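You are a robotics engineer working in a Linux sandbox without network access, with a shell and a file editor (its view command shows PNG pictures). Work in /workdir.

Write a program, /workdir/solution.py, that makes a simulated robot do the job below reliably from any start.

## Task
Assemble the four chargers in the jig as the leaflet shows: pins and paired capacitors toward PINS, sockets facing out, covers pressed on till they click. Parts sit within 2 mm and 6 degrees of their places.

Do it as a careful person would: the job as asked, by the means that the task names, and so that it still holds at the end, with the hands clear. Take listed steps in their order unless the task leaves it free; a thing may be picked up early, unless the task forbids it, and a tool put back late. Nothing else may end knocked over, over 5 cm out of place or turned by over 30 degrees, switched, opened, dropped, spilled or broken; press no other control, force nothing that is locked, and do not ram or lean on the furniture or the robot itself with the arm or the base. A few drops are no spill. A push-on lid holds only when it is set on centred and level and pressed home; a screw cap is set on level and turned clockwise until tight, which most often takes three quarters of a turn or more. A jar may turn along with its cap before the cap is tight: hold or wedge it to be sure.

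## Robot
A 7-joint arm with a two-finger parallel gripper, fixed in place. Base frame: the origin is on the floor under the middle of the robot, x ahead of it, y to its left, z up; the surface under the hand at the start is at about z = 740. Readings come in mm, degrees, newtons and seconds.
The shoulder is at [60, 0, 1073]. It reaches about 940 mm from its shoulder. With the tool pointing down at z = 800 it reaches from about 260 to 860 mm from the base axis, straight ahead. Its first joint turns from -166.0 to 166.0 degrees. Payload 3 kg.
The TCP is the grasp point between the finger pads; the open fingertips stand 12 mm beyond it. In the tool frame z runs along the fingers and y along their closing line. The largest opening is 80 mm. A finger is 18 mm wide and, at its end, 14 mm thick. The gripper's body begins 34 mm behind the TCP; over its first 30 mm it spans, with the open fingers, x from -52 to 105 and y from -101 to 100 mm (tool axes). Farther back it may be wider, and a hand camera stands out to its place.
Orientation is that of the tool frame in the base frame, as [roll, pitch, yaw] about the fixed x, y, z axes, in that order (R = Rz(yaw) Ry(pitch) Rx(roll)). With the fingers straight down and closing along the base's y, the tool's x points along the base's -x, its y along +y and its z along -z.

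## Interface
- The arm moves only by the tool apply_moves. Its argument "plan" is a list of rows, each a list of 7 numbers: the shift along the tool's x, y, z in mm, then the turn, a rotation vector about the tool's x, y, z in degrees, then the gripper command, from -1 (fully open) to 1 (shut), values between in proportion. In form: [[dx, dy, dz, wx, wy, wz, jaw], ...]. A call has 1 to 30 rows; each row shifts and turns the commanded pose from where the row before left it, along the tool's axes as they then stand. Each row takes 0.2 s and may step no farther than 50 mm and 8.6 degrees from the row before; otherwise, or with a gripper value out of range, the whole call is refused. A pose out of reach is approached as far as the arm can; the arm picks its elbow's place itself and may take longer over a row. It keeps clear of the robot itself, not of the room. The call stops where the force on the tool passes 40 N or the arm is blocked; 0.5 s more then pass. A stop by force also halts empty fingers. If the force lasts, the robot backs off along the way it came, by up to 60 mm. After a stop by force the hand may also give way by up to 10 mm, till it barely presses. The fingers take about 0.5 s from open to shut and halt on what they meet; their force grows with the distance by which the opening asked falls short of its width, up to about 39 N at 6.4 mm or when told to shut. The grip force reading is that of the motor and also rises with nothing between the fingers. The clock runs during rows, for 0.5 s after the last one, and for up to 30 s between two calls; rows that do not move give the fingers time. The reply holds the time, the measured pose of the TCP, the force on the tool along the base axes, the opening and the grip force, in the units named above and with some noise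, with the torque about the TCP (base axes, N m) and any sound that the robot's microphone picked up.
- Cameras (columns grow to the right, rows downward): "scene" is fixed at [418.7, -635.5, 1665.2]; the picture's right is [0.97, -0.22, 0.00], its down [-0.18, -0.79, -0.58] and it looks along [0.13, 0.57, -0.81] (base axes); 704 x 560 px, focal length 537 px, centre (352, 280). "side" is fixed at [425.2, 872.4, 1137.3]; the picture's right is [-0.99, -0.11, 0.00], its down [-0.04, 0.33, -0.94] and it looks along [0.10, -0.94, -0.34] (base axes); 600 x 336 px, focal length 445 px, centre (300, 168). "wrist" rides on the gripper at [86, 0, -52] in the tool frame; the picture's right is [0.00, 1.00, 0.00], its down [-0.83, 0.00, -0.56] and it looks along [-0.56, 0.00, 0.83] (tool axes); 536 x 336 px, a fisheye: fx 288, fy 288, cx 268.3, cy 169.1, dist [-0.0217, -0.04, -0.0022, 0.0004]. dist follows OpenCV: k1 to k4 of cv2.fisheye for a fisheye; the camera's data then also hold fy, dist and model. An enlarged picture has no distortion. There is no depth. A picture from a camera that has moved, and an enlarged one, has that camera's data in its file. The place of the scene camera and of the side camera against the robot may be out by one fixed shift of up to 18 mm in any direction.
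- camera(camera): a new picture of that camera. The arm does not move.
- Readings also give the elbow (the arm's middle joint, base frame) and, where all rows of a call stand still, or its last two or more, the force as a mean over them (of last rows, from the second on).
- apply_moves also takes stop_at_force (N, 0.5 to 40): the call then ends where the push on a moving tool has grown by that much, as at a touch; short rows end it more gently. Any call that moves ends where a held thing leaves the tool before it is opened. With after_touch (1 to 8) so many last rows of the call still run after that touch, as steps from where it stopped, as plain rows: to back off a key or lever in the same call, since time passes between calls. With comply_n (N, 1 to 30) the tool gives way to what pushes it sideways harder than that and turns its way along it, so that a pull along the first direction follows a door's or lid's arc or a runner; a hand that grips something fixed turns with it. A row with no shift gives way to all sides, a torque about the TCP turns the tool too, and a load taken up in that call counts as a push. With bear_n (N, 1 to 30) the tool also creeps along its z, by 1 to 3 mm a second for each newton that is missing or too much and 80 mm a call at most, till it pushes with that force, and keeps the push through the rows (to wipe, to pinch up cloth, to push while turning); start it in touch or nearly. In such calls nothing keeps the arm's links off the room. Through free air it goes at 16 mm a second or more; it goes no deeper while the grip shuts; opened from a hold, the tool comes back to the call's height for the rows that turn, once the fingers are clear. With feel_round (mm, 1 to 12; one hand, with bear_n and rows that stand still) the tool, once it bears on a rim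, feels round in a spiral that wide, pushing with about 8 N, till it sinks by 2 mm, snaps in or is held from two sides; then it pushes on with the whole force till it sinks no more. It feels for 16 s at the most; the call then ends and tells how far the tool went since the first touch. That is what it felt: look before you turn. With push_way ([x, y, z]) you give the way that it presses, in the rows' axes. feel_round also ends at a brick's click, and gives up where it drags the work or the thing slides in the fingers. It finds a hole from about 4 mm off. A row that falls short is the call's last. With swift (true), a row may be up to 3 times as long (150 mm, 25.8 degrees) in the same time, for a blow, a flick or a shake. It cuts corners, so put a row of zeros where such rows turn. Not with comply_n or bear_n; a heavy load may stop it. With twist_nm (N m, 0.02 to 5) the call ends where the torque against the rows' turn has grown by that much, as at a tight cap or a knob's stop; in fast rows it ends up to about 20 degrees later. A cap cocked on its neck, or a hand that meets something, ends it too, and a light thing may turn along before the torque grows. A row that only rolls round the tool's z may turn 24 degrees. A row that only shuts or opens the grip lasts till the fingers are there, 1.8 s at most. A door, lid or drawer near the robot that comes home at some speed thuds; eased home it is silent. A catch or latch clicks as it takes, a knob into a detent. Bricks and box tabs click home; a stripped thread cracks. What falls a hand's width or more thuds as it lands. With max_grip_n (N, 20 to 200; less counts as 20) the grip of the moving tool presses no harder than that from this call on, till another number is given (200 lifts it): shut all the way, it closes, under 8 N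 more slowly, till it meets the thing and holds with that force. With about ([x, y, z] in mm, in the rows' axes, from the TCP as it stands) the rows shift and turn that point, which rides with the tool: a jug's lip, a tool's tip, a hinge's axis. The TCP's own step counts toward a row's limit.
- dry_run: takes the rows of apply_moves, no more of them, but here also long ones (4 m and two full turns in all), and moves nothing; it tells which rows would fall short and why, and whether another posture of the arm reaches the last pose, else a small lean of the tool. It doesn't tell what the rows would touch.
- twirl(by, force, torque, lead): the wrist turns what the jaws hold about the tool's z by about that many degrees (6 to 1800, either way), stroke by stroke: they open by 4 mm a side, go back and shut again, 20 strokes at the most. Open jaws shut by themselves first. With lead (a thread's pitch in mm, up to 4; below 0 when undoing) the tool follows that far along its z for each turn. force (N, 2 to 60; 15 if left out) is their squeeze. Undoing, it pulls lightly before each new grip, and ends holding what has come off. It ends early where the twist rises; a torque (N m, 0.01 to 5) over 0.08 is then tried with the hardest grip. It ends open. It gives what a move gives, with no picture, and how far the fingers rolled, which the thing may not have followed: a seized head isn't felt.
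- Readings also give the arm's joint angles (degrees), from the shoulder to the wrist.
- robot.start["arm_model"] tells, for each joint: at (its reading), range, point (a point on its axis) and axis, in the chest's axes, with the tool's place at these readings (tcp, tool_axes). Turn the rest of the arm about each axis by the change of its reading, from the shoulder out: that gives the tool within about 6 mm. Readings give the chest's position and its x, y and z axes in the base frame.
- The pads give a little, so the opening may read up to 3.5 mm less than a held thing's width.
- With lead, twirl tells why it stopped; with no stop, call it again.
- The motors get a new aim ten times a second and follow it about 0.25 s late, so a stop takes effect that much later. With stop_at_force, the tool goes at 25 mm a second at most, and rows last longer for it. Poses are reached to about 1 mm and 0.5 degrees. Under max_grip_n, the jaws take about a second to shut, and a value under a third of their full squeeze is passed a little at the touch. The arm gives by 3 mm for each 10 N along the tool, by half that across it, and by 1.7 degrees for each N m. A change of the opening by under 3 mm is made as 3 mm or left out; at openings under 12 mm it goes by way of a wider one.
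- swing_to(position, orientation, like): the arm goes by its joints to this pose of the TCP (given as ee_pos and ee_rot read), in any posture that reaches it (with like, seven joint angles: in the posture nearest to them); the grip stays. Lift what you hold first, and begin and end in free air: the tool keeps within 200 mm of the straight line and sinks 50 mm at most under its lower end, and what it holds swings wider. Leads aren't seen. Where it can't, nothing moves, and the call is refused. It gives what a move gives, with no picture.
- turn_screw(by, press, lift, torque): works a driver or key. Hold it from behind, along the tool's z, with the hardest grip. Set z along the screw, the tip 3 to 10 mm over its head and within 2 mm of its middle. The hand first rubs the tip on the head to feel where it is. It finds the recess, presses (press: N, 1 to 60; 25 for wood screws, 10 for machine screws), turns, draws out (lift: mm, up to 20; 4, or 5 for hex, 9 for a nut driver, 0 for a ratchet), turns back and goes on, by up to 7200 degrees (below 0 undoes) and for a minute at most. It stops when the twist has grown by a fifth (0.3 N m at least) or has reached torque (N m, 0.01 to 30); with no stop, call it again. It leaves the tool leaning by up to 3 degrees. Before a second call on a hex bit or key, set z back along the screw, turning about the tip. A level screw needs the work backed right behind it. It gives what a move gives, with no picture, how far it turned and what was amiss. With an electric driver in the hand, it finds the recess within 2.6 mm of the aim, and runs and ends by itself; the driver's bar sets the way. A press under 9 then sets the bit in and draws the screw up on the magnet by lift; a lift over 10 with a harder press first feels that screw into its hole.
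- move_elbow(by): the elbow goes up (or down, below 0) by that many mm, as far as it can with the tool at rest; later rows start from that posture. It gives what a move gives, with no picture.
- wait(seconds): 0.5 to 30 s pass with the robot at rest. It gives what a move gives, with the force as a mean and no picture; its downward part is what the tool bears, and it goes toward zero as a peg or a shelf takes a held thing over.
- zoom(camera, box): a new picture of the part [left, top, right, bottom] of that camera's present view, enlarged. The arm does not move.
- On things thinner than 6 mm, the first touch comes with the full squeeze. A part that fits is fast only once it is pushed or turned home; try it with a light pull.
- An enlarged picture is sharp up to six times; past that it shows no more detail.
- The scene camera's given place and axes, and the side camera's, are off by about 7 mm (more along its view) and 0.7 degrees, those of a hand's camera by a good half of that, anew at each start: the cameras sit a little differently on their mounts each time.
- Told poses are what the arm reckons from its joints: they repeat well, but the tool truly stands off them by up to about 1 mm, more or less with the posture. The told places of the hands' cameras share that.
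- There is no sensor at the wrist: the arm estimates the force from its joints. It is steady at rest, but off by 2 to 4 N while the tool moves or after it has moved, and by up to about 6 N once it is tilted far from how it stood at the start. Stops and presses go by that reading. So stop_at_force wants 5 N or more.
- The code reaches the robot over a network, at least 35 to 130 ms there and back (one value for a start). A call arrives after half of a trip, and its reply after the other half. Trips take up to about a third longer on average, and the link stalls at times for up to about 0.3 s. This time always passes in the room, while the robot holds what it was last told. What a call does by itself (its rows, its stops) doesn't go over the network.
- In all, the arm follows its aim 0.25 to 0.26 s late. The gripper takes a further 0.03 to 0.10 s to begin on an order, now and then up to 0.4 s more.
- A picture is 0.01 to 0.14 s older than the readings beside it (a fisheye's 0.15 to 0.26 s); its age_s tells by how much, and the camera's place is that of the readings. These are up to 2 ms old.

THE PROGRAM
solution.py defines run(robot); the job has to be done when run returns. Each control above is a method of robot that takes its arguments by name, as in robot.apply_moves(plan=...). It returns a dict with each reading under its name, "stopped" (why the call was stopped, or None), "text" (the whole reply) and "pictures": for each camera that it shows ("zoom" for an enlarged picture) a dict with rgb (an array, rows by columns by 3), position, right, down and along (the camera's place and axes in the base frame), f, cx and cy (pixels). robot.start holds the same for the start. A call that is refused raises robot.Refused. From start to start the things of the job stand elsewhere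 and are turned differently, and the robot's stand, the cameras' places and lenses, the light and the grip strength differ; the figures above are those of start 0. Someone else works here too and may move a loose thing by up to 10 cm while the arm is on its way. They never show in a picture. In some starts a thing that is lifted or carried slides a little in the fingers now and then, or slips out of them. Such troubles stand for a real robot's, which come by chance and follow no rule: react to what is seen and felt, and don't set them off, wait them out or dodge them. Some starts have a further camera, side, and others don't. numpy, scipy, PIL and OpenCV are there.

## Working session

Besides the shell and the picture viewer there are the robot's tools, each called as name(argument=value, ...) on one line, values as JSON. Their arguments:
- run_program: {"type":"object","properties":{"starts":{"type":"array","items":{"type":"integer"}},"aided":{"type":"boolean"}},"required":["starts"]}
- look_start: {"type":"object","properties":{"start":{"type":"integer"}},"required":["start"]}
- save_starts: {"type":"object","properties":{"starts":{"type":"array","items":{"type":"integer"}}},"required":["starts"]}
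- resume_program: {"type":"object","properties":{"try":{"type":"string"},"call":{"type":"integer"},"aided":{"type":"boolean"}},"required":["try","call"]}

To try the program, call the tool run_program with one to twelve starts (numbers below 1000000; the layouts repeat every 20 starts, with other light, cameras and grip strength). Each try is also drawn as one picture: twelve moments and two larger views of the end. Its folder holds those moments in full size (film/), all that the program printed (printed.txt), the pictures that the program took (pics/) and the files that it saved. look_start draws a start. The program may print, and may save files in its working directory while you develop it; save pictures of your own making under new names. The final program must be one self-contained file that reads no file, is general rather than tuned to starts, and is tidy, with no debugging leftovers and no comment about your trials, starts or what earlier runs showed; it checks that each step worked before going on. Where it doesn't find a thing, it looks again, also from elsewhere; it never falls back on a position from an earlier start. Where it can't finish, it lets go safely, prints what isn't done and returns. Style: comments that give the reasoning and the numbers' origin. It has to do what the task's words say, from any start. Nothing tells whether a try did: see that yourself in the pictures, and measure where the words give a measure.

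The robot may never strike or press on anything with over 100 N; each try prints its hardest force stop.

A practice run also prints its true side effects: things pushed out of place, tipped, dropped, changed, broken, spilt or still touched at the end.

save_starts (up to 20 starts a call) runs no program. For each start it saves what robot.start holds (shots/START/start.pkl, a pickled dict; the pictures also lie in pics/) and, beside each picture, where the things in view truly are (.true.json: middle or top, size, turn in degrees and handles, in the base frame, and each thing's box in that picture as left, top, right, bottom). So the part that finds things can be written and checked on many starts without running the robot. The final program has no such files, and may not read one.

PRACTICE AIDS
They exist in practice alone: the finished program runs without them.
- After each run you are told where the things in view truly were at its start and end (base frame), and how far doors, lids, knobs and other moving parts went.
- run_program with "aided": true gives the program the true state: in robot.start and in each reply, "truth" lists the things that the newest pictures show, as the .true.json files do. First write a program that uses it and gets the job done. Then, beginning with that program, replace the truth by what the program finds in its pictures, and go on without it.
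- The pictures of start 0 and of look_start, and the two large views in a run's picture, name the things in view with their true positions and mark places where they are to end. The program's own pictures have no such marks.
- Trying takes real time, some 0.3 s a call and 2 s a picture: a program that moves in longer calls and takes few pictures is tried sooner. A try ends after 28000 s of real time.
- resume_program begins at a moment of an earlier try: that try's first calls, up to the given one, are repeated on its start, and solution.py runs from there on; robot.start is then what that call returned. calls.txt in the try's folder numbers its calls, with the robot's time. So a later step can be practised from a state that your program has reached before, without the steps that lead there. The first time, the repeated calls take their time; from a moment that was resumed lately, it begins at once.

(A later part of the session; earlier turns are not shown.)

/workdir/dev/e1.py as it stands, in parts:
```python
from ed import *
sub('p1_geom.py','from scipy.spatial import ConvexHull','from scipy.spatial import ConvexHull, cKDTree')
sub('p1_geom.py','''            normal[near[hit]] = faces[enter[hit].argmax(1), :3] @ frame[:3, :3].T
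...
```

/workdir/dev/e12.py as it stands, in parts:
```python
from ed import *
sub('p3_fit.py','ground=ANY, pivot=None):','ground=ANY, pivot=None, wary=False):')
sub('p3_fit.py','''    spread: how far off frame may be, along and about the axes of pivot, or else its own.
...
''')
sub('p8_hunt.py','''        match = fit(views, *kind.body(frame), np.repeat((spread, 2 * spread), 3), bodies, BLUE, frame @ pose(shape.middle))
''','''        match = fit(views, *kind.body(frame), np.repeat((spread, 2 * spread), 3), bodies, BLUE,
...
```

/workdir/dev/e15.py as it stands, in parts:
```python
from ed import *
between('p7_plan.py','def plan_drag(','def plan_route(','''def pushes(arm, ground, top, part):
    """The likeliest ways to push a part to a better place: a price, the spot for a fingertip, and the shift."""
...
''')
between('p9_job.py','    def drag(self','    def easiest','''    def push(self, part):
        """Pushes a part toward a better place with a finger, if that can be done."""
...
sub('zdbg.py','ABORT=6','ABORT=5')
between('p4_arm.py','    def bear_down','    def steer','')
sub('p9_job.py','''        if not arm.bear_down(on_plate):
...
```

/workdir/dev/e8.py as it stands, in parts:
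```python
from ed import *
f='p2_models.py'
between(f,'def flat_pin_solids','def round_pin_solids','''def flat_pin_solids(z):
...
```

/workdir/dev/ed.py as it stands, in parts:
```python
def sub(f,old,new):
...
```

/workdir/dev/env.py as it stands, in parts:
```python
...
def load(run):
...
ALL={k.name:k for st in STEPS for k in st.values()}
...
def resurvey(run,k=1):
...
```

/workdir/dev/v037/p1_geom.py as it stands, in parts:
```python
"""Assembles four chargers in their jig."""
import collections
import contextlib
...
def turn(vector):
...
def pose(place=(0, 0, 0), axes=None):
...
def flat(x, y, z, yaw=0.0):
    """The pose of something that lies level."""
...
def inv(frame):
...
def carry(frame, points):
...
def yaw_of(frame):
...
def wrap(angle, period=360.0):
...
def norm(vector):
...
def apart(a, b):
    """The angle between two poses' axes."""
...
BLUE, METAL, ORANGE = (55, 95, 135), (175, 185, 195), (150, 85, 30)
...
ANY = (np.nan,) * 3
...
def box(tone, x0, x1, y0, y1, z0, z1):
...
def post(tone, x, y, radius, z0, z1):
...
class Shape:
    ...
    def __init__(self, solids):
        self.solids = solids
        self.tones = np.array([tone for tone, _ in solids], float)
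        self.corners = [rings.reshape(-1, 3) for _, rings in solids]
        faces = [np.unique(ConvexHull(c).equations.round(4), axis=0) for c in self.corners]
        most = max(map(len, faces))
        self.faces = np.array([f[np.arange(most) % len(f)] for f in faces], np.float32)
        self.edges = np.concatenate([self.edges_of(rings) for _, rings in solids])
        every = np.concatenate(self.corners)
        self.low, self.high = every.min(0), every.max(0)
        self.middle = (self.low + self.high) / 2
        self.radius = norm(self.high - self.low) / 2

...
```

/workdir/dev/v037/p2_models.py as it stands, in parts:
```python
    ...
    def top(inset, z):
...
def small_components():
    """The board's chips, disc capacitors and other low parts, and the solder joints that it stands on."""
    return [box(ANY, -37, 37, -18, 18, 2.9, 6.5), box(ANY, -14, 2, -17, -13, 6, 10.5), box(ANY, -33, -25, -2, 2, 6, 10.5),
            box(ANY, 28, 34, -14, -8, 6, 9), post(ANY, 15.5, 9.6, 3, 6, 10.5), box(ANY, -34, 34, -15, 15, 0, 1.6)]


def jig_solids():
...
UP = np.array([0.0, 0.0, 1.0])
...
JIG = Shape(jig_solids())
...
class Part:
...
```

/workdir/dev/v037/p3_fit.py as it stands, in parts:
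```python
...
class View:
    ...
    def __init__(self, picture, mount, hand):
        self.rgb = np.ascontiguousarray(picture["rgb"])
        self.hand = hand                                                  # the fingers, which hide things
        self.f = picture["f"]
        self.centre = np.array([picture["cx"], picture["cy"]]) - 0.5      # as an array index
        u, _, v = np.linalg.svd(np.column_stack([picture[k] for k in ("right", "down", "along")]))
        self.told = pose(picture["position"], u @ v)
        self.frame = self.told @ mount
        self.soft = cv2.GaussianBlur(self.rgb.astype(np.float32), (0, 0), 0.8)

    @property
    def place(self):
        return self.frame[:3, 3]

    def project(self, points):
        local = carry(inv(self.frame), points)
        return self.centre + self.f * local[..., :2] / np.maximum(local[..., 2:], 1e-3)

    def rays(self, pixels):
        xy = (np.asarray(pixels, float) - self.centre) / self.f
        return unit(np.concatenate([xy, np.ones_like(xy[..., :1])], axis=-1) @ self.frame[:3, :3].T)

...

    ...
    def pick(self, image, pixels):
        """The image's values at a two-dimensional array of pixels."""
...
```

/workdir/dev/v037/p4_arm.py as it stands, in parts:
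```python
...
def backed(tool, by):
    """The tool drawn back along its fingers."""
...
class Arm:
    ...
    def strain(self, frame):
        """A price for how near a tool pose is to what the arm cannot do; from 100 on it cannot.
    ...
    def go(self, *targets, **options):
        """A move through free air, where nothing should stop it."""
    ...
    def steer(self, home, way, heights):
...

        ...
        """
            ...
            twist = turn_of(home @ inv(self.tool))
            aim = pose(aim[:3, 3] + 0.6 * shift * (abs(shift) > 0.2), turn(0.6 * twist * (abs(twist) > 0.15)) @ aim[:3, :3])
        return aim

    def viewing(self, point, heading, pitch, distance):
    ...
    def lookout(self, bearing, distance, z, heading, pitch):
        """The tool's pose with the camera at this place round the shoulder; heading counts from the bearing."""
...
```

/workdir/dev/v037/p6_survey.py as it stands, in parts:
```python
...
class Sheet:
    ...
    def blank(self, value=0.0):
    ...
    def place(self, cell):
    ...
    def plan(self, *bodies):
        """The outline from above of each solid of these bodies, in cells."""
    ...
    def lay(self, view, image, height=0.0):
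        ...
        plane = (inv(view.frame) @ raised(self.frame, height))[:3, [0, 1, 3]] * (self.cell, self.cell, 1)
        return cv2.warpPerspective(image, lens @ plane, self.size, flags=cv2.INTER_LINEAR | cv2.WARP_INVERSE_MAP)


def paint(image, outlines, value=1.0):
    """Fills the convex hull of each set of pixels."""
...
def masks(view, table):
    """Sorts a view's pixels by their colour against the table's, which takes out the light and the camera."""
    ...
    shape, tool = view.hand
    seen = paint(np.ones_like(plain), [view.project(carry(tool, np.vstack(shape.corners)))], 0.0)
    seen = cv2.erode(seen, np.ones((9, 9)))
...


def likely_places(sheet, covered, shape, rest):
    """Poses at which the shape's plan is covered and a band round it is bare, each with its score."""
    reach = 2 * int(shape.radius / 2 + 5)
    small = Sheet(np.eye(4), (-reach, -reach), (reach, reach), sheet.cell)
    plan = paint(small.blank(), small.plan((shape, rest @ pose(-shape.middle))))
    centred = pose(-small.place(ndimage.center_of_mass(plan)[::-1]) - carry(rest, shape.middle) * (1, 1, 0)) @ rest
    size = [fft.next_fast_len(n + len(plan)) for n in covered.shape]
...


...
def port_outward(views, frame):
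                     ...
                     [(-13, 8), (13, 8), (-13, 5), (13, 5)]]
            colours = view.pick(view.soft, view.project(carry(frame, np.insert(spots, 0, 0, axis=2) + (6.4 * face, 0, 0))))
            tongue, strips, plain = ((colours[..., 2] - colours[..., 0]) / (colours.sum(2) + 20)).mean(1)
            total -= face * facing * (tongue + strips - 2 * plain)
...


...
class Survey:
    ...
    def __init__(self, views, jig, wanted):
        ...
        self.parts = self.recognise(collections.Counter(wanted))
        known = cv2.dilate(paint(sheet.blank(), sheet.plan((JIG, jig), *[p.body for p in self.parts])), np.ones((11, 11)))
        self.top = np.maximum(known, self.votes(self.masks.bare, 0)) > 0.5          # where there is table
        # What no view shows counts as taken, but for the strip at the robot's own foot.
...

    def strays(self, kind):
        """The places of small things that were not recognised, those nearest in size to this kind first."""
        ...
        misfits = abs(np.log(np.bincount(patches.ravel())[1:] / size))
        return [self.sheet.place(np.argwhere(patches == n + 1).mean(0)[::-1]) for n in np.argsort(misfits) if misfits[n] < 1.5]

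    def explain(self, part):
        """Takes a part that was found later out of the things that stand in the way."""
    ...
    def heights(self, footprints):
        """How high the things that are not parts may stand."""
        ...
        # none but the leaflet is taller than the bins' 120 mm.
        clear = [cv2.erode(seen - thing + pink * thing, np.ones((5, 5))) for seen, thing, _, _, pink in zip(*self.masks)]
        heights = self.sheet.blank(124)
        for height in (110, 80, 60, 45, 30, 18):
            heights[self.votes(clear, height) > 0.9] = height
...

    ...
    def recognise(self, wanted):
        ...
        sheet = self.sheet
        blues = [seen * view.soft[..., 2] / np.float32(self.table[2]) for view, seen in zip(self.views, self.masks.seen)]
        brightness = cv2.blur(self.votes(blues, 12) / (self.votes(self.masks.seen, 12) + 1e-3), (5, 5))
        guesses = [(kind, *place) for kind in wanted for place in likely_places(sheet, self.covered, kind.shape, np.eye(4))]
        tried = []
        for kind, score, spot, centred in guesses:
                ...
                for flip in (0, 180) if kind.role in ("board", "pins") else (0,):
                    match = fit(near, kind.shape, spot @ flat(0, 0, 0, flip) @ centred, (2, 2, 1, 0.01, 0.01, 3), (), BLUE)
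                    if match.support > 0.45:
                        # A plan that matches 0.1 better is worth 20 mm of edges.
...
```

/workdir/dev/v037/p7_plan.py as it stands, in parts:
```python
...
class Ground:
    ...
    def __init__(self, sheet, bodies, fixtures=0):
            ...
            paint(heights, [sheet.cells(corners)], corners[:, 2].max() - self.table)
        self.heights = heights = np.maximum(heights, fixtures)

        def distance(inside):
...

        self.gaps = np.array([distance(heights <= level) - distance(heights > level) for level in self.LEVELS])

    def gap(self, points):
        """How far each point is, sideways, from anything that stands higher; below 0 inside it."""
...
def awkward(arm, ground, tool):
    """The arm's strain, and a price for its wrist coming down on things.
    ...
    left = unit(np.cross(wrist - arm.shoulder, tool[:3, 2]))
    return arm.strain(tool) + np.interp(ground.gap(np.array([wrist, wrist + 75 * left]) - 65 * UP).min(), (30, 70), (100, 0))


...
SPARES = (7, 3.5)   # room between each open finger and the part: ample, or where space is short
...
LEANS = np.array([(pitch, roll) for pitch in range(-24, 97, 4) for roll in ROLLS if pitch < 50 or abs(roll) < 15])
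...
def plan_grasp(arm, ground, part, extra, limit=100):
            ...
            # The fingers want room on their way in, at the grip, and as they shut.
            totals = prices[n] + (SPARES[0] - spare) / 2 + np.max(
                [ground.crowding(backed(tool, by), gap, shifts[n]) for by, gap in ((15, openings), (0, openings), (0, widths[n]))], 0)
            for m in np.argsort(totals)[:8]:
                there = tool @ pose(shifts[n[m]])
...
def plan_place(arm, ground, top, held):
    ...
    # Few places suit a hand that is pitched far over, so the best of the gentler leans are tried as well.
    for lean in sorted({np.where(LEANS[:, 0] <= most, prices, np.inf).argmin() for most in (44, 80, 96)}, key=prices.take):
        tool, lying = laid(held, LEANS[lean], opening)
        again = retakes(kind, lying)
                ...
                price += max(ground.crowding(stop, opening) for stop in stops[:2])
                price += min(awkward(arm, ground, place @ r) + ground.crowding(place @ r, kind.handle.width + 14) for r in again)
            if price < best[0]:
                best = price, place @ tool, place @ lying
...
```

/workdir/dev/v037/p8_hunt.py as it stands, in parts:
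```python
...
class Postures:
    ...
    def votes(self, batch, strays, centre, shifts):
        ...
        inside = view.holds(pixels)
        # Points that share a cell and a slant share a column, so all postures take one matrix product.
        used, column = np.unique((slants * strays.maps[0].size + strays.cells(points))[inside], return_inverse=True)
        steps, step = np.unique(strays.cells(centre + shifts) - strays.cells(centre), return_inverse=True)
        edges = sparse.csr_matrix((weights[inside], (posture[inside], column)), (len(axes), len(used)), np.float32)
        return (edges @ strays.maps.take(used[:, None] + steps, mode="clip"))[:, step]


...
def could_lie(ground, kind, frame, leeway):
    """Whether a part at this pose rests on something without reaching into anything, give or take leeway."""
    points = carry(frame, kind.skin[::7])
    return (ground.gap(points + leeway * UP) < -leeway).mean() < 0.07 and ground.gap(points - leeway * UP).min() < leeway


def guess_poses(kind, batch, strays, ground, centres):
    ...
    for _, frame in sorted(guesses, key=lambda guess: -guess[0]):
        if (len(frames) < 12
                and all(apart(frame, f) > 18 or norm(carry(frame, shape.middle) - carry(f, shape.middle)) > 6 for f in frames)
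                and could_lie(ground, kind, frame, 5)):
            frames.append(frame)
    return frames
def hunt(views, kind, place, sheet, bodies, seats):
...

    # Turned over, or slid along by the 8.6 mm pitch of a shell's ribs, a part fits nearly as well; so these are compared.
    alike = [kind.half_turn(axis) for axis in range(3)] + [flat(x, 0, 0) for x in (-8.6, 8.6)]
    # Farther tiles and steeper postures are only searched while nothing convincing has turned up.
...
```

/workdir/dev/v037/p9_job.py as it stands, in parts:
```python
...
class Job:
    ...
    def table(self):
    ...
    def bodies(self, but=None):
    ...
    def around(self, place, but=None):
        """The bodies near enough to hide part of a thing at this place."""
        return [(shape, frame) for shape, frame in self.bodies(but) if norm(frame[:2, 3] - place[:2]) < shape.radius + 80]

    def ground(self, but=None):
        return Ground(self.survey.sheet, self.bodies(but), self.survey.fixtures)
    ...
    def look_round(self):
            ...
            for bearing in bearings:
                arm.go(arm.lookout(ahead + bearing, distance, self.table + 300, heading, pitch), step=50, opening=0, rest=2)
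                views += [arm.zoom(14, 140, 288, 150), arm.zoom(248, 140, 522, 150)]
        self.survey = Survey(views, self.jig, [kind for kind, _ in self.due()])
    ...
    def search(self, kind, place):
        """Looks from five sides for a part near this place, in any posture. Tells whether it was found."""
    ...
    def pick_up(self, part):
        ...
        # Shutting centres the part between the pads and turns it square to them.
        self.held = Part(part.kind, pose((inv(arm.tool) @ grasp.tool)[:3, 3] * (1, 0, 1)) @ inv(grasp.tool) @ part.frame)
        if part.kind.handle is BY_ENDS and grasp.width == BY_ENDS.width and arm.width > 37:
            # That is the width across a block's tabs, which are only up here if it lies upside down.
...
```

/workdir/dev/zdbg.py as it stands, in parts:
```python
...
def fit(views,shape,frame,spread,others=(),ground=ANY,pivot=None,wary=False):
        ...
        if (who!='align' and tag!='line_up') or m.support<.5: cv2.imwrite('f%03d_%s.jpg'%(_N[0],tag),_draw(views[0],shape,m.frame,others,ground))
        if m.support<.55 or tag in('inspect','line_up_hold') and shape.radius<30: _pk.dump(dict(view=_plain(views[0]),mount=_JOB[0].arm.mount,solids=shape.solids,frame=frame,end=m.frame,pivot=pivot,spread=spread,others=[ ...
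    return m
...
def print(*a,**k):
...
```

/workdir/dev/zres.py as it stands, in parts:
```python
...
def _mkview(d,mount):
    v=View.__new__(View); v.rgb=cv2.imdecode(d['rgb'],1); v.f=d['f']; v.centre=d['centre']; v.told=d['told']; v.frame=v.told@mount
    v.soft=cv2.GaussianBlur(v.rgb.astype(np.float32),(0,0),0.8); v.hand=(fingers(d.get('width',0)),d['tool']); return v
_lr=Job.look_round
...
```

```bash
cd /workdir/dev; cat > e16.py <<'E'
from ed import *
sub('p1_geom.py','"""Assembles four chargers in their jig."""\n','''"""Assembles four chargers in their jig, in the leaflet's order.

Everything is measured with the hand's camera, by fitting the edges of known shapes to its pictures:
1. Views of the jig from all round, and one touch on its plate, give its pose and the camera's own.
2. A survey of the table finds the 20 parts and what stands in the way.
3. Each part is looked at again, gripped, measured in the fingers against the jig in the same picture,
   and lowered into its place. A picture then shows that it sits; a cover is pressed till it clicks.
A part that has been moved or has fallen is searched for in any posture. One that cannot be gripped
as it has to go in is first laid down in a better way, or pushed to where it can be gripped.
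"""
''')
sub('p1_geom.py','        self.solids = solids\n','')
sub('p2_models.py','''    return [box(ANY, -37, 37, -18, 18, 2.9, 6.5), box(ANY, -14, 2, -17, -13, 6, 10.5), box(ANY, -33, -25, -2, 2, 6, 10.5),
            box(ANY, 28, 34, -14, -8, 6, 9), post(ANY, 15.5, 9.6, 3, 6, 10.5), box(ANY, -34, 34, -15, 15, 0, 1.6)]
''','''    return [box(ANY, -37, 37, -18, 18, 2.9, 6.5), box(ANY, -14, 2, -17, -13, 6, 10.5),
            box(ANY, -33, -25, -2, 2, 6, 10.5), box(ANY, 28, 34, -14, -8, 6, 9), post(ANY, 15.5, 9.6, 3, 6, 10.5),
            box(ANY, -34, 34, -15, 15, 0, 1.6)]
''')
sub('p4_arm.py','''            aim = pose(aim[:3, 3] + 0.6 * shift * (abs(shift) > 0.2), turn(0.6 * twist * (abs(twist) > 0.15)) @ aim[:3, :3])
''','''            aim = pose(aim[:3, 3] + 0.6 * shift * (abs(shift) > 0.2),
                       turn(0.6 * twist * (abs(twist) > 0.15)) @ aim[:3, :3])
''')
f='p6_survey.py'
sub(f,'''            colours = view.pick(view.soft, view.project(carry(frame, np.insert(spots, 0, 0, axis=2) + (6.4 * face, 0, 0))))
''','''            points = carry(frame, np.insert(spots, 0, 0, axis=2) + (6.4 * face, 0, 0))
            colours = view.pick(view.soft, view.project(points))
''')
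sub(f,'''        known = cv2.dilate(paint(sheet.blank(), sheet.plan((JIG, jig), *[p.body for p in self.parts])), np.ones((11, 11)))
''','''        plans = sheet.plan((JIG, jig), *[part.body for part in self.parts])
        known = cv2.dilate(paint(sheet.blank(), plans), np.ones((11, 11)))
''')
sub(f,'''        return [self.sheet.place(np.argwhere(patches == n + 1).mean(0)[::-1]) for n in np.argsort(misfits) if misfits[n] < 1.5]
''','''        return [self.sheet.place(np.argwhere(patches == n + 1).mean(0)[::-1])
                for n in np.argsort(misfits) if misfits[n] < 1.5]
''')
sub(f,'''        clear = [cv2.erode(seen - thing + pink * thing, np.ones((5, 5))) for seen, thing, _, _, pink in zip(*self.masks)]
''','''        clear = [cv2.erode(seen - thing + pink * thing, np.ones((5, 5)))
                 for seen, thing, _, _, pink in zip(*self.masks)]
''')
sub(f,'''        blues = [seen * view.soft[..., 2] / np.float32(self.table[2]) for view, seen in zip(self.views, self.masks.seen)]
''','''        blues = [seen * view.soft[..., 2] / np.float32(self.table[2])
                 for view, seen in zip(self.views, self.masks.seen)]
''')
sub(f,'''        guesses = [(kind, *place) for kind in wanted for place in likely_places(sheet, self.covered, kind.shape, np.eye(4))]
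''','''        guesses = [(kind, *place) for kind in wanted for place in likely_places(sheet, self.covered, kind.shape)]
''')
sub(f,'''def likely_places(sheet, covered, shape, rest):
    """Poses at which the shape's plan is covered and a band round it is bare, each with its score."""
''','''def likely_places(sheet, covered, shape):
    """Where the shape's plan is covered and a band round it is bare.

    Gives for each place its score, the pose of the plan's centre, and the shape's pose from there.
    """
''')
sub(f,'small.plan((shape, rest @ pose(-shape.middle))))','small.plan((shape, pose(-shape.middle))))')
sub(f,'- carry(rest, shape.middle) * (1, 1, 0)) @ rest','- shape.middle * (1, 1, 0))')
sub(f,'''                    match = fit(near, kind.shape, spot @ flat(0, 0, 0, flip) @ centred, (2, 2, 1, 0.01, 0.01, 3), (), BLUE)
''','''                    guess = spot @ flat(0, 0, 0, flip) @ centred
                    match = fit(near, kind.shape, guess, (2, 2, 1, 0.01, 0.01, 3), (), BLUE)
''')
f='p7_plan.py'
sub(f,'''    return arm.strain(tool) + np.interp(ground.gap(np.array([wrist, wrist + 75 * left]) - 65 * UP).min(), (30, 70), (100, 0))
''','''    room = ground.gap(np.array([wrist, wrist + 75 * left]) - 65 * UP).min()
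    return arm.strain(tool) + np.interp(room, (30, 70), (100, 0))
''')
sub(f,'''            totals = prices[n] + (SPARES[0] - spare) / 2 + np.max(
                [ground.crowding(backed(tool, by), gap, shifts[n]) for by, gap in ((15, openings), (0, openings), (0, widths[n]))], 0)
''','''            stages = (backed(tool, 15), openings), (tool, openings), (tool, widths[n])
            crowding = np.max([ground.crowding(*stage, shifts[n]) for stage in stages], 0)
            totals = prices[n] + (SPARES[0] - spare) / 2 + crowding
''')
sub(f,'''    for lean in sorted({np.where(LEANS[:, 0] <= most, prices, np.inf).argmin() for most in (44, 80, 96)}, key=prices.take):
''','''    leans = {np.where(LEANS[:, 0] <= most, prices, np.inf).argmin() for most in (44, 80, 96)}
    for lean in sorted(leans, key=prices.take):
''')
sub(f,'''                price += min(awkward(arm, ground, place @ r) + ground.crowding(place @ r, kind.handle.width + 14) for r in again)
''','''                price += min(awkward(arm, ground, grip) + ground.crowding(grip, kind.handle.width + 2 * SPARES[0])
                             for grip in place @ again)
''')
f='p8_hunt.py'
sub(f,'''    return (ground.gap(points + leeway * UP) < -leeway).mean() < 0.07 and ground.gap(points - leeway * UP).min() < leeway
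''','''    # The map has no hollows, such as that under a pin, so a few of the points may seem to be inside things.
    buried = (ground.gap(points + leeway * UP) < -leeway).mean()
    return buried < 0.07 and ground.gap(points - leeway * UP).min() < leeway
''')
sub(f,'''        if (len(frames) < 12
                and all(apart(frame, f) > 18 or norm(carry(frame, shape.middle) - carry(f, shape.middle)) > 6 for f in frames)
                and could_lie(ground, kind, frame, 5)):
''','''        differs = (apart(frame, f) > 18 or norm(carry(frame - f, shape.middle)) > 6 for f in frames)
        if len(frames) < 12 and all(differs) and could_lie(ground, kind, frame, 5):
''')
sub(f,'''    # Turned over, or slid along by the 8.6 mm pitch of a shell's ribs, a part fits nearly as well; so these are compared.
''','''    # Turned over, or slid along by the 8.6 mm pitch of a shell's ribs, a part fits nearly as well.
''')
f='p9_job.py'
sub(f,'''        return [(shape, frame) for shape, frame in self.bodies(but) if norm(frame[:2, 3] - place[:2]) < shape.radius + 80]
''','''        return [(shape, frame) for shape, frame in self.bodies(but)
                if norm(frame[:2, 3] - place[:2]) < shape.radius + 80]
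''')
sub(f,'''                arm.go(arm.lookout(ahead + bearing, distance, self.table + 300, heading, pitch), step=50, opening=0, rest=2)
''','''                lookout = arm.lookout(ahead + bearing, distance, self.table + 300, heading, pitch)
                arm.go(lookout, step=50, opening=0, rest=2)
                # The near half of the picture shows the fingers; the far half is enlarged in two pieces.
''')
sub(f,'''        self.held = Part(part.kind, pose((inv(arm.tool) @ grasp.tool)[:3, 3] * (1, 0, 1)) @ inv(grasp.tool) @ part.frame)
''','''        short = (inv(arm.tool) @ grasp.tool)[:3, 3] * (1, 0, 1)
        self.held = Part(part.kind, pose(short) @ inv(grasp.tool) @ part.frame)
''')
E
python3 e16.py; sed -i "s/solids=shape.solids,//; s/others=\[(s.solids,f) for s,f in others\],//" zdbg.py; ./build.sh p[1-9]_*.py; python3 unused.py | grep -v __init__; ls /workdir/runs/032_start191/pics | head -30
```

```text
unused def run
000_scene.json
000_scene.png
000_side.json
000_side.png
000_wrist.json
000_wrist.png
002_zoom.json
002_zoom.png
005_zoom.json
005_zoom.png
007_zoom.json
007_zoom.png
010_zoom.json
010_zoom.png
013_zoom.json
013_zoom.png
015_zoom.json
015_zoom.png
018_zoom.json
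018_zoom.png
020_zoom.json
020_zoom.png
023_zoom.json
023_zoom.png
031_zoom.json
031_zoom.png
032_zoom.json
032_zoom.png
034_zoom.json
034_zoom.png
```

```bash
cd /workdir/runs/032_start191/pics; python3 -c "
import json,cv2
for n in ('002','031','032'):
    d=json.load(open(n+'_zoom.json')); print({k:d[k] for k in d if k in('f','cx','cy','width','height','box')},cv2.imread(n+'_zoom.png').shape)
import numpy as np
cv2.imwrite('/workdir/pics/a.png',np.hstack([cv2.imread(n+'_zoom.png') for n in('031','032')]))
"
```

```text
{'f': 230.7, 'cx': 268.5, 'cy': 266.8} (536, 536, 3)
{'f': 377.7, 'cx': 509.9, 'cy': 309.6} (536, 536, 3)
{'f': 379.1, 'cx': 26.7, 'cy': 309.6} (536, 536, 3)
```

View /workdir/pics/a.png

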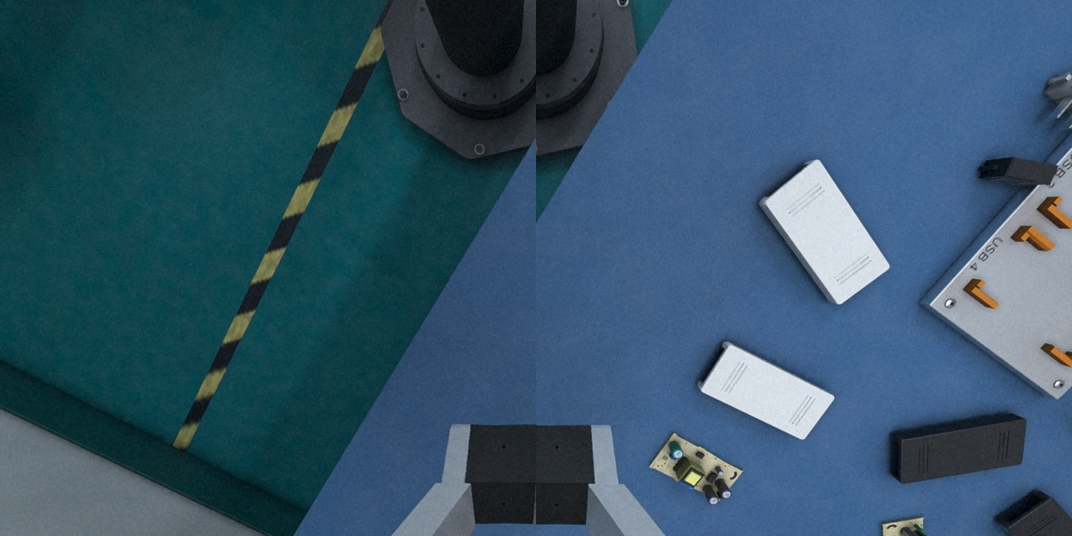

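```bash
cd /workdir/dev; python3 - <<'E'
from ed import *
sub('p9_job.py',"# The near half of the picture shows the fingers; the far half is enlarged in two pieces.","# An enlarged picture is square, so these boxes give the left and the right half of the view.")
sub('zdbg.py','ABORT=5','ABORT=20')
E
./build.sh p[1-9]_*.py zdbg.py; python3 -c "import ast;ast.parse(open('/workdir/solution.py').read())"; (nohup nice python3 t26.py "black cover" 890,905 90,75,60,45 > o1.txt 2>&1 &)
```

```text
(no output)
```

run_program(starts=[201,202,203,206,207,208,214,216,219,231,233,235])

```text
start 201: the simulator could not run this start; take another

start 202: the program ran to its end; ended at 1085 s after 541 calls; force stops 0; side effects: none; picture: runs/038_start202/film.png
truly, at the start (base frame, mm): white lower shell middle [621.0, 83.0, 747.0], turned -89.0 degrees; charger board middle [666.0, 249.0, 749.0], turned 95.0 degrees; flat pin block middle [832.0, 36.0, 749.0], turned 97.0 degrees; white socket block middle [757.0, -91.0, 749.0], turned -60.0 degrees; white lower shell middle [486.0, 194.0, 747.0], turned -176.0 degrees; charger board middle [387.0, -462.0, 749.0], turned 74.0 degrees; flat pin block middle [740.0, -200.0, 749.0], turned 31.0 degrees; white socket block middle [478.0, -82.0, 749.0], turned -58.0 degrees; black lower shell middle [676.0, 348.0, 747.0], turned 129.0 degrees; charger board middle [674.0, 159.0, 749.0], turned 102.0 degrees; round pin block middle [483.0, -157.0, 749.0], turned -32.0 degrees; black socket block middle [505.0, -254.0, 749.0], turned -131.0 degrees; black lower shell middle [760.0, 109.0, 747.0], turned 179.0 degrees; charger board middle [750.0, -487.0, 749.0], turned -103.0 degrees; round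 pin block middle [817.0, -160.0, 749.0], turned 26.0 degrees; black socket block middle [772.0, -9.0, 749.0], turned -35.0 degrees
truly, at the end (base frame, mm): white lower shell middle [600.0, -84.0, 757.0], turned -90.0 degrees; charger board middle [601.0, -12.0, 761.0], turned -90.0 degrees; flat pin block middle [654.0, -83.0, 762.0], turned -90.0 degrees; white socket block middle [555.0, -11.0, 762.0], turned 90.0 degrees; white lower shell middle [600.0, -12.0, 757.0], turned 90.0 degrees; charger board middle [600.0, -157.0, 761.0], turned -91.0 degrees; flat pin block middle [654.0, -12.0, 762.0], turned -90.0 degrees; white socket block middle [555.0, -84.0, 762.0], turned 90.0 degrees; black lower shell middle [600.0, -156.0, 757.0], turned 90.0 degrees; charger board middle [601.0, -84.0, 761.0], turned -89.0 degrees; round pin block middle [663.0, -156.0, 762.0], turned -90.0 degrees; black socket block middle [555.0, -228.0, 762.0], turned 90.0 degrees; black lower shell middle [600.0, -228.0, 757.0], turned 90.0 degrees; charger board middle [601.0, -228.0, 761.0], turned -90.0 degrees; round pin block middle [665.0, -228.0, 762.0], turned -90.0 degrees; black socket block middle [554.0, -156.0, 762.0], turned 89.0 degrees
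Nest 1: assembled.
Nest 2: assembled.
Nest 3: assembled.
Nest 4: assembled.

start 203: the simulator could not run this start; take another

start 206: the simulator could not run this start; take another

start 207: the program ran to its end; ended at 1261 s after 596 calls; force stops 0; side effects: none; picture: runs/038_start207/film.png
truly, at the start (base frame, mm): white lower shell middle [277.0, 433.0, 747.0], turned 176.0 degrees; charger board middle [145.0, 493.0, 749.0], turned 90.0 degrees; flat pin block middle [544.0, 650.0, 749.0], turned -53.0 degrees; white socket block middle [365.0, 551.0, 749.0], turned 55.0 degrees; white lower shell middle [308.0, 669.0, 747.0], turned -27.0 degrees; charger board middle [712.0, 91.0, 749.0], turned 118.0 degrees; flat pin block middle [530.0, 554.0, 749.0], turned 128.0 degrees; white socket block middle [366.0, 384.0, 749.0], turned -179.0 degrees; black lower shell middle [636.0, 530.0, 747.0], turned 41.0 degrees; charger board middle [455.0, 681.0, 749.0], turned 154.0 degrees; round pin block middle [579.0, 600.0, 749.0], turned -46.0 degrees; black socket block middle [539.0, 718.0, 749.0], turned -59.0 degrees; black lower shell middle [142.0, 718.0, 747.0], turned 156.0 degrees; charger board middle [857.0, 209.0, 749.0], turned -49.0 degrees; round pin block middle [691.0, 430.0, 749.0], turned -4.0 degrees; black socket block middle [798.0, 264.0, 749.0], turned -21.0 degrees
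truly, at the end (base frame, mm): white lower shell middle [484.0, 436.0, 757.0], turned 135.0 degrees; charger board middle [534.0, 385.0, 761.0], turned -45.0 degrees; flat pin block middle [522.0, 474.0, 762.0], turned -45.0 degrees; white socket block middle [400.0, 455.0, 762.0], turned 135.0 degrees; white lower shell middle [433.0, 487.0, 757.0], turned 135.0 degrees; charger board middle [432.0, 487.0, 761.0], turned -45.0 degrees; flat pin block middle [470.0, 525.0, 762.0], turned -45.0 degrees; white socket block middle [452.0, 404.0, 762.0], turned 135.0 degrees; black lower shell middle [586.0, 334.0, 757.0], turned -45.0 degrees; charger board middle [484.0, 436.0, 761.0], turned -45.0 degrees; round pin block middle [580.0, 430.0, 762.0], turned -45.0 degrees; black socket block middle [554.0, 302.0, 762.0], turned 135.0 degrees; black lower shell middle [535.0, 384.0, 757.0], turned 135.0 degrees; charger board middle [586.0, 333.0, 761.0], turned -45.0 degrees; round pin block middle [631.0, 380.0, 762.0], turned -44.0 degrees; black socket block middle [502.0, 352.0, 762.0], turned 135.0 degrees
Setback: the arm was stopped: stopped in row 6: the held thing left the tool; the commanded pose is now the measured one.
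Nest 1: assembled.
Nest 2: assembled.
Nest 3: assembled.
Nest 4: assembled.

start 208: the simulator could not run this start; take another

start 214: the simulator could not run this start; take another

start 216: the program ran to its end; ended at 1035 s after 537 calls; force stops 0; side effects: none; picture: runs/038_start216/film.png
truly, at the start (base frame, mm): white lower shell middle [609.0, 241.0, 747.0], turned -158.0 degrees; charger board middle [403.0, 358.0, 749.0], turned 84.0 degrees; flat pin block middle [444.0, -61.0, 749.0], turned 66.0 degrees; white socket block middle [784.0, -102.0, 749.0], turned 101.0 degrees; white lower shell middle [417.0, 187.0, 747.0], turned -130.0 degrees; charger board middle [618.0, -402.0, 749.0], turned -66.0 degrees; flat pin block middle [823.0, -237.0, 749.0], turned -42.0 degrees; white socket block middle [497.0, -67.0, 749.0], turned -76.0 degrees; black lower shell middle [824.0, 241.0, 747.0], turned -170.0 degrees; charger board middle [621.0, 429.0, 749.0], turned 174.0 degrees; round pin block middle [787.0, 75.0, 749.0], turned -97.0 degrees; black socket block middle [385.0, 3.0, 749.0], turned -64.0 degrees; black lower shell middle [723.0, 281.0, 747.0], turned -88.0 degrees; charger board middle [745.0, -384.0, 749.0], turned 70.0 degrees; round pin block middle [736.0, 209.0, 749.0], turned 36.0 degrees; black socket block middle [698.0, -74.0, 749.0], turned 78.0 degrees
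truly, at the end (base frame, mm): white lower shell middle [600.0, 88.0, 757.0], turned -90.0 degrees; charger board middle [601.0, -55.0, 761.0], turned -90.0 degrees; flat pin block middle [654.0, 88.0, 762.0], turned -90.0 degrees; white socket block middle [555.0, 88.0, 762.0], turned 90.0 degrees; white lower shell middle [600.0, 16.0, 757.0], turned -90.0 degrees; charger board middle [601.0, 88.0, 761.0], turned -90.0 degrees; flat pin block middle [654.0, 16.0, 762.0], turned -90.0 degrees; white socket block middle [555.0, 16.0, 762.0], turned 90.0 degrees; black lower shell middle [601.0, -128.0, 757.0], turned 90.0 degrees; charger board middle [601.0, 16.0, 761.0], turned -90.0 degrees; round pin block middle [665.0, -55.0, 762.0], turned -90.0 degrees; black socket block middle [555.0, -128.0, 762.0], turned 90.0 degrees; black lower shell middle [601.0, -56.0, 757.0], turned -90.0 degrees; charger board middle [600.0, -128.0, 761.0], turned -90.0 degrees; round pin block middle [664.0, -128.0, 762.0], turned -90.0 degrees; black socket block middle [555.0, -55.0, 762.0], turned 90.0 degrees
Nest 1: assembled.
Nest 2: assembled.
Nest 3: assembled.
Nest 4: assembled.

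start 219: the simulator could not run this start; take another

start 231: the simulator could not run this start; take another

start 233: the simulator could not run this start; take another

start 235: the simulator could not run this start; take another
```

```bash
cd /workdir; df -h . /tmp | cat; free -m; ls -d runs/038*; for d in runs/038*; do echo $d $(ls $d | wc -l); done; du -sh runs; cat dev/o1.txt; ps aux --sort=-rss | head -8 | cut -c1-200
```

```text
Filesystem      Size  Used Avail Use% Mounted on
/dev/vda        252G  7.6G   74G  10% /
/dev/vda        252G  7.6G   74G  10% /
               total        used        free      shared  buff/cache   available
Mem:            3987         382        3583          13         260        3605
Swap:              0           0           0
runs/038_start201
runs/038_start202
runs/038_start203
runs/038_start206
runs/038_start207
runs/038_start208
runs/038_start214
runs/038_start216
runs/038_start219
runs/038_start231
runs/038_start233
runs/038_start235
runs/038_start201 5
runs/038_start202 104
runs/038_start203 5
runs/038_start206 5
runs/038_start207 113
runs/038_start208 5
runs/038_start214 5
runs/038_start216 104
runs/038_start219 5
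runs/038_start231 5
runs/038_start233 5
runs/038_start235 5
6.1G	runs
/workdir/dev/p7_plan.py:236: RuntimeWarning: overflow encountered in multiply
  return np.minimum(ground.gaps[0], cv2.distanceTransform(top.astype(np.uint8), cv2.DIST_L2, 5) * ground.sheet.cell)
890 90 push [ -17. -102.   19.] z [ 0.58 -0.41 -0.71] 80 [-10.  54.   0.] strain 19 41s 22s
890 75 push [ -17. -104.   19.] z [ 0.58 -0.41 -0.71] 80 [-10.  54.   0.] strain 30 60s 32s
890 60 push [-16. -86.  19.] z [ 0.58 -0.41 -0.71] 80 [-23.  50.   0.] strain 24 78s 676s
890 45 grasp 50 strain 12 71s
905 90 NONE
905 75 NONE
905 60 NONE
905 45 NONE
USER       PID %CPU %MEM    VSZ   RSS TTY      STAT START   TIME COMMAND
root         1  0.2  0.2  63076 12220 ?        S<Ll 06:50   2:35 /process_api --firecracker-init --addr 0.0.0.0:2024 --max-ws-buffer-size 32768 --block-local-connections --log-vsock-port 5002 --contro
agent    21707  100  0.1   7112  4220 ?        R    23:06   0:00 ps aux --sort=-rss
agent      438  0.0  0.0   6124  3428 ?        Ss   06:50   0:01 bash /dev/fd/3
agent    21661  0.0  0.0   6124  3420 ?        S    23:06   0:00 bash /dev/fd/3
agent    21709  0.0  0.0   7696  3392 ?        S    23:06   0:00 cut -c1-200
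agent    21708  0.0  0.0   7696  3352 ?        S    23:06   0:00 head -8
```

```bash
cd /workdir/runs; ls -la --time-style=full-iso 038_start201 038_start235 038_start201/* | head -50; for d in 038*; do echo $d $(stat -c %y $d/* | sort | sed -n '1p;$p' | cut -c12-19); done; cat 038_start201/log.txt 038_start201/printed.txt 038_start201/calls.txt 2>/dev/null | head; dmesg 2>/dev/null | tail -20
```

```text
-rw-r--r-- 1 agent agent  96053 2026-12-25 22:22:09.511128073 +0000 038_start201/f001_find_jig_jig.jpg
-rw-r--r-- 1 agent agent    227 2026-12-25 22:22:56.222858666 +0000 038_start201/log.txt
-rw-r--r-- 1 agent agent      0 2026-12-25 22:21:41.236300311 +0000 038_start201/printed.txt
-rw-r--r-- 1 agent agent 114792 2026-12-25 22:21:40.743092053 +0000 038_start201/solution.py

038_start201:
total 232
drwxr-xr-x  4 agent agent   4096 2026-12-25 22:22:09.506858666 +0000 .
drwxr-xr-x 97 agent agent   4096 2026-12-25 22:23:23.086858666 +0000 ..
drwxr-xr-x  2 agent agent   4096 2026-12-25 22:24:13.426858666 +0000 .link
-rw-r--r--  1 agent agent  96053 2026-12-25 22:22:09.511128073 +0000 f001_find_jig_jig.jpg
-rw-r--r--  1 agent agent    227 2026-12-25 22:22:56.222858666 +0000 log.txt
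drwxr-xr-x  2 agent agent   4096 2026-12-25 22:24:13.366858666 +0000 pics
-rw-r--r--  1 agent agent      0 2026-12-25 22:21:41.236300311 +0000 printed.txt
-rw-r--r--  1 agent agent 114792 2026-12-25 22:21:40.743092053 +0000 solution.py

038_start201/pics:
total 16452
drwxr-xr-x 2 agent agent   4096 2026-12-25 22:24:13.366858666 +0000 .
drwxr-xr-x 4 agent agent   4096 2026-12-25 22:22:09.506858666 +0000 ..
-rw-r--r-- 1 agent agent    195 1970-01-01 00:00:00.000000000 +0000 000_scene.json
-rw-r--r-- 1 agent agent 530442 1970-01-01 00:00:00.000000000 +0000 000_scene.png
-rw-r--r-- 1 agent agent    197 1970-01-01 00:00:00.000000000 +0000 000_side.json
-rw-r--r-- 1 agent agent 297122 1970-01-01 00:00:00.000000000 +0000 000_side.png
-rw-r--r-- 1 agent agent    268 1970-01-01 00:00:00.000000000 +0000 000_wrist.json
-rw-r--r-- 1 agent agent 282568 1970-01-01 00:00:00.000000000 +0000 000_wrist.png
-rw-r--r-- 1 agent agent    196 1970-01-01 00:00:00.000000000 +0000 002_zoom.json
-rw-r--r-- 1 agent agent 445769 1970-01-01 00:00:00.000000000 +0000 002_zoom.png
-rw-r--r-- 1 agent agent    195 1970-01-01 00:00:00.000000000 +0000 005_zoom.json
-rw-r--r-- 1 agent agent 427807 1970-01-01 00:00:00.000000000 +0000 005_zoom.png
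-rw-r--r-- 1 agent agent    197 1970-01-01 00:00:00.000000000 +0000 008_zoom.json
-rw-r--r-- 1 agent agent 452142 1970-01-01 00:00:00.000000000 +0000 008_zoom.png
-rw-r--r-- 1 agent agent    196 1970-01-01 00:00:00.000000000 +0000 010_zoom.json
-rw-r--r-- 1 agent agent 441541 1970-01-01 00:00:00.000000000 +0000 010_zoom.png
-rw-r--r-- 1 agent agent    199 1970-01-01 00:00:00.000000000 +0000 013_zoom.json
-rw-r--r-- 1 agent agent 440088 1970-01-01 00:00:00.000000000 +0000 013_zoom.png
-rw-r--r-- 1 agent agent    196 1970-01-01 00:00:00.000000000 +0000 015_zoom.json
-rw-r--r-- 1 agent agent 438547 1970-01-01 00:00:00.000000000 +0000 015_zoom.png
-rw-r--r-- 1 agent agent    194 1970-01-01 00:00:00.000000000 +0000 018_zoom.json
-rw-r--r-- 1 agent agent 439784 1970-01-01 00:00:00.000000000 +0000 018_zoom.png
-rw-r--r-- 1 agent agent    197 1970-01-01 00:00:00.000000000 +0000 020_zoom.json
-rw-r--r-- 1 agent agent 430918 1970-01-01 00:00:00.000000000 +0000 020_zoom.png
-rw-r--r-- 1 agent agent    195 1970-01-01 00:00:00.000000000 +0000 023_zoom.json
-rw-r--r-- 1 agent agent 433779 1970-01-01 00:00:00.000000000 +0000 023_zoom.png
-rw-r--r-- 1 agent agent    199 1970-01-01 00:00:00.000000000 +0000 031_zoom.json
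-rw-r--r-- 1 agent agent 422237 1970-01-01 00:00:00.000000000 +0000 031_zoom.png
-rw-r--r-- 1 agent agent    196 1970-01-01 00:00:00.000000000 +0000 032_zoom.json
-rw-r--r-- 1 agent agent 443194 1970-01-01 00:00:00.000000000 +0000 032_zoom.png
-rw-r--r-- 1 agent agent    196 1970-01-01 00:00:00.000000000 +0000 035_zoom.json
-rw-r--r-- 1 agent agent 424793 1970-01-01 00:00:00.000000000 +0000 035_zoom.png
038_start201 22:21:40 22:24:13
038_start202 00:00:00 23:01:21
038_start203 22:22:38 22:25:03
038_start206 22:21:50 22:24:09
038_start207 00:00:00 23:05:28
038_start208 22:21:49 22:24:13
038_start214 22:23:20 22:25:35
038_start216 00:00:00 23:00:28
038_start219 22:22:39 22:25:03
038_start231 22:22:34 22:24:50
038_start233 22:22:31 22:24:49
038_start235 22:21:45 22:24:01
[8 17]    fit 1 find_jig_jig 0.93 | 2.6 -1.8 -5.5 0.0 -0.0 -0.2
[21 51]     mv touch_plate z 762.7 err [ 0.6 -0.   3.7] 0.2 F [-1.6, -2.3, 9.5] 0.0
[22 53] jig 599.8 -119.1 750.7 0.0 -0.0 -0.1 mount 1.5 -2.1 -7.6 0.4 -0.3 -0.2
```

```bash
cd /workdir/dev; cat > t29.py <<'E'
from th import *
out=[]
for r in ('038_start202','038_start207'):
    t=time.time(); jig,sv,nests=resurvey(r,1); out.append(([(p.kind.name,p.frame) for p in sv.parts],sv.fixtures,sv.top)); print(len(sv.parts),time.time()-t)
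if sys.argv[1]=='save': pickle.dump(out,open('ref29.pkl','wb'))
else:
    for a,b in zip(out,pickle.load(open('ref29.pkl','rb'))):
        print([x[0]==y[0] for x,y in zip(a[0],b[0])].count(False),max(abs(x[1]-y[1]).max() for x,y in zip(a[0],b[0])),(a[1]!=b[1]).sum(),(a[2]!=b[2]).sum())
E
python3 t29.py save; cat > e17.py <<'E'
from ed import *
f='p3_fit.py'
sub(f,'''        self.soft = cv2.GaussianBlur(self.rgb.astype(np.float32), (0, 0), 0.8)

''','''
    @property
    @functools.lru_cache(maxsize=6)         # at 3 MB each, only those in use are kept
    def soft(self):
        """The picture with its grain smoothed out."""
        return cv2.GaussianBlur(self.rgb.astype(np.float32), (0, 0), 0.8)

''')
f='p6_survey.py'
sub(f,'''        return cv2.warpPerspective(image, lens @ plane, self.size, flags=cv2.INTER_LINEAR | cv2.WARP_INVERSE_MAP)
''','''        return cv2.warpPerspective(np.float32(image), lens @ plane, self.size,
                                   flags=cv2.INTER_LINEAR | cv2.WARP_INVERSE_MAP)
''')
sub(f,"seen = paint(np.ones_like(plain), [view","seen = paint(np.ones_like(thing), [view")
sub(f,'''        blues = [seen * view.soft[..., 2] / np.float32(self.table[2])
                 for view, seen in zip(self.views, self.masks.seen)]
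''','''        blues = (seen * view.soft[..., 2] / self.table[2] for view, seen in zip(self.views, self.masks.seen))
''')
f='p7_plan.py'
sub(f,'''        self.heights = heights = np.maximum(heights, fixtures)
''','''        heights = np.maximum(heights, fixtures)
''')
sub(f,'''        self.gaps = np.array([distance(heights <= level) - distance(heights > level) for level in self.LEVELS])
''','''        self.gaps = np.empty((len(self.LEVELS), *heights.shape), np.float32)
        for gaps, height in zip(self.gaps, self.LEVELS):
            gaps[:] = distance(heights <= height) - distance(heights > height)
''')
sub(f,'''    return np.minimum(ground.gaps[0], cv2.distanceTransform(top.astype(np.uint8), cv2.DIST_L2, 5) * ground.sheet.cell)
''','''    to_edge = cv2.distanceTransform(top.astype(np.uint8), cv2.DIST_L2, 5).clip(0, 200) * ground.sheet.cell
    return np.minimum(ground.gaps[0], to_edge)
''')
f='p8_hunt.py'
sub(f,'''        return (edges @ strays.maps.take(used[:, None] + steps, mode="clip"))[:, step]
''','''        return np.hstack([edges @ strays.maps.take(used[:, None] + some, mode="clip")
                          for some in np.array_split(steps, 8)])[:, step]
''')
sub(f,'''        # Points that share a cell and a slant share a column, so all postures take one matrix product.
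''','''        # Points that share a cell and a slant share a column, so all postures take one matrix product;
        # it is done in slices to spare memory.
''')
sub('env.py',"v.soft=cv2.GaussianBlur(v.rgb.astype(np.float32),(0,0),0.8); ","")
sub('zres.py',"v.soft=cv2.GaussianBlur(v.rgb.astype(np.float32),(0,0),0.8); ","")
E
python3 e17.py; grep -n "\.heights" p[1-9]_*.py; python3 t29.py cmp; python3 t28.py
```

```text
20 24.399523735046387
20 23.71835994720459
p6_survey.py:168:        self.fixtures = self.heights(cv2.morphologyEx(other.astype(np.float32), cv2.MORPH_OPEN, np.ones((3, 3))))
20 25.876402616500854
20 25.225229024887085
0 0.0 0 0
0 0.0 0 0
libs 79
program 89 88
views rss 120 peak 119 traced now/peak [21, 29]
survey 20 rss 195 peak 219 traced now/peak [80, 114]
ground rss 224 peak 224 traced now/peak [111, 115]
grasp rss 225 peak 224 traced now/peak [112, 112]
hunt views rss 225 peak 224 traced now/peak [119, 119]
hunt True 126s rss 336 peak 465 traced now/peak [121, 324]
```

```bash
cd /workdir/dev; cat > t30.py <<'E'
from th import *
import re
seen={}
for f in sorted(glob.glob('/workdir/runs/0[2-3]*/survey1.pkl')):
    D=pickle.load(open(f,'rb'))
    if len(D['loose'])==20: seen[int(re.search(r'start(\d+)',f).group(1))%20]=(D['jig'],D['loose'])
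R=[]
for n,(jig,L) in seen.items():
    for k,F in L:
        p=carry(F,ALL[k].shape.middle); b=math.degrees(math.atan2(p[1],p[0]-60)); q=carry(inv(jig),p)
        R.append((math.hypot(p[0]-60,p[1]),math.hypot(p[0],p[1]),n,k,wrap(yaw_of(F)-b,180),q[0],q[1]))
R.sort(reverse=True)
for r in R[:16]: print('%.0f %.0f L%d %s rel %.0f  jig xy %.0f %.0f'%r)
q=np.array([r[5:] for r in R]); print(q.min(0),q.max(0),len(R))
print([round(r[0]) for r in R if 'cover' in r[3] or 'shell' in r[3]][:20])
E
python3 t30.py
```

```text
Traceback (most recent call last):
  File "/workdir/dev/t30.py", line 6, in <module>
    if len(D['loose'])==20: seen[int(re.search(r'start(\d+)',f).group(1))%20]=(D['jig'],D['loose'])
           ~^^^^^^^^^
KeyError: 'loose'
```

```bash
cd /workdir/dev; sed -i "s/len(D\['loose'\])==20/len(D.get('loose',[]))==20/" t30.py; python3 t30.py
```

```text
876 934 L19 black cover rel 74  jig xy 152 -360
875 922 L4 board rel -52  jig xy 146 -374
865 880 L14 white shell rel -39  jig xy 119 448
863 921 L10 black socket block rel -22  jig xy 287 268
863 897 L7 black socket block rel -25  jig xy 239 197
861 916 L12 flat pin block rel 39  jig xy 248 -275
860 906 L15 board rel 47  jig xy 111 -393
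855 891 L19 white socket block rel 10  jig xy 235 211
848 905 L5 round pin block rel 80  jig xy 265 286
846 895 L2 board rel 22  jig xy 151 -368
845 898 L7 black cover rel 0  jig xy 199 -225
844 903 L9 black socket block rel 68  jig xy 286 242
840 882 L19 flat pin block rel -23  jig xy 230 112
836 858 L19 board rel -57  jig xy 141 445
834 883 L18 board rel 16  jig xy 131 -373
831 886 L13 black cover rel 31  jig xy 212 -285
[-214.34 -405.58] [286.83 506.28] 400
[876, 865, 845, 831, 821, 814, 813, 813, 810, 809, 804, 802, 800, 800, 797, 796, 790, 789, 782, 776]
```

```bash
cd /workdir/dev; ./build.sh p[1-9]_*.py; python3 unused.py | grep -v __init__; ./build.sh p[1-9]_*.py zdbg.py; rm -rf ../runs/00[2-9]_*/pics ../runs/01*/pics; cat rep.sh
```

```text
unused def run
#!/bin/bash
# short report of runs: rep.sh 018
for d in /workdir/runs/$1*; do echo "## $(basename $d)"; grep -h 'SAY\|JAMMED\|  ! \|survey\|PINCH\|SET DOWN\|HUNT\|DROP' $d/log.txt | grep -v 'None snap\|assembled\|survey 20 of 20' | cut -c1-${2:-150}; awk '/ fit /{ if ($6+0<0.48 && $5!~/jig/ && $5!="line_up") print }' $d/log.txt | cut -c1-100; echo "   done: $(grep -c assembled $d/printed.txt)"; done
```

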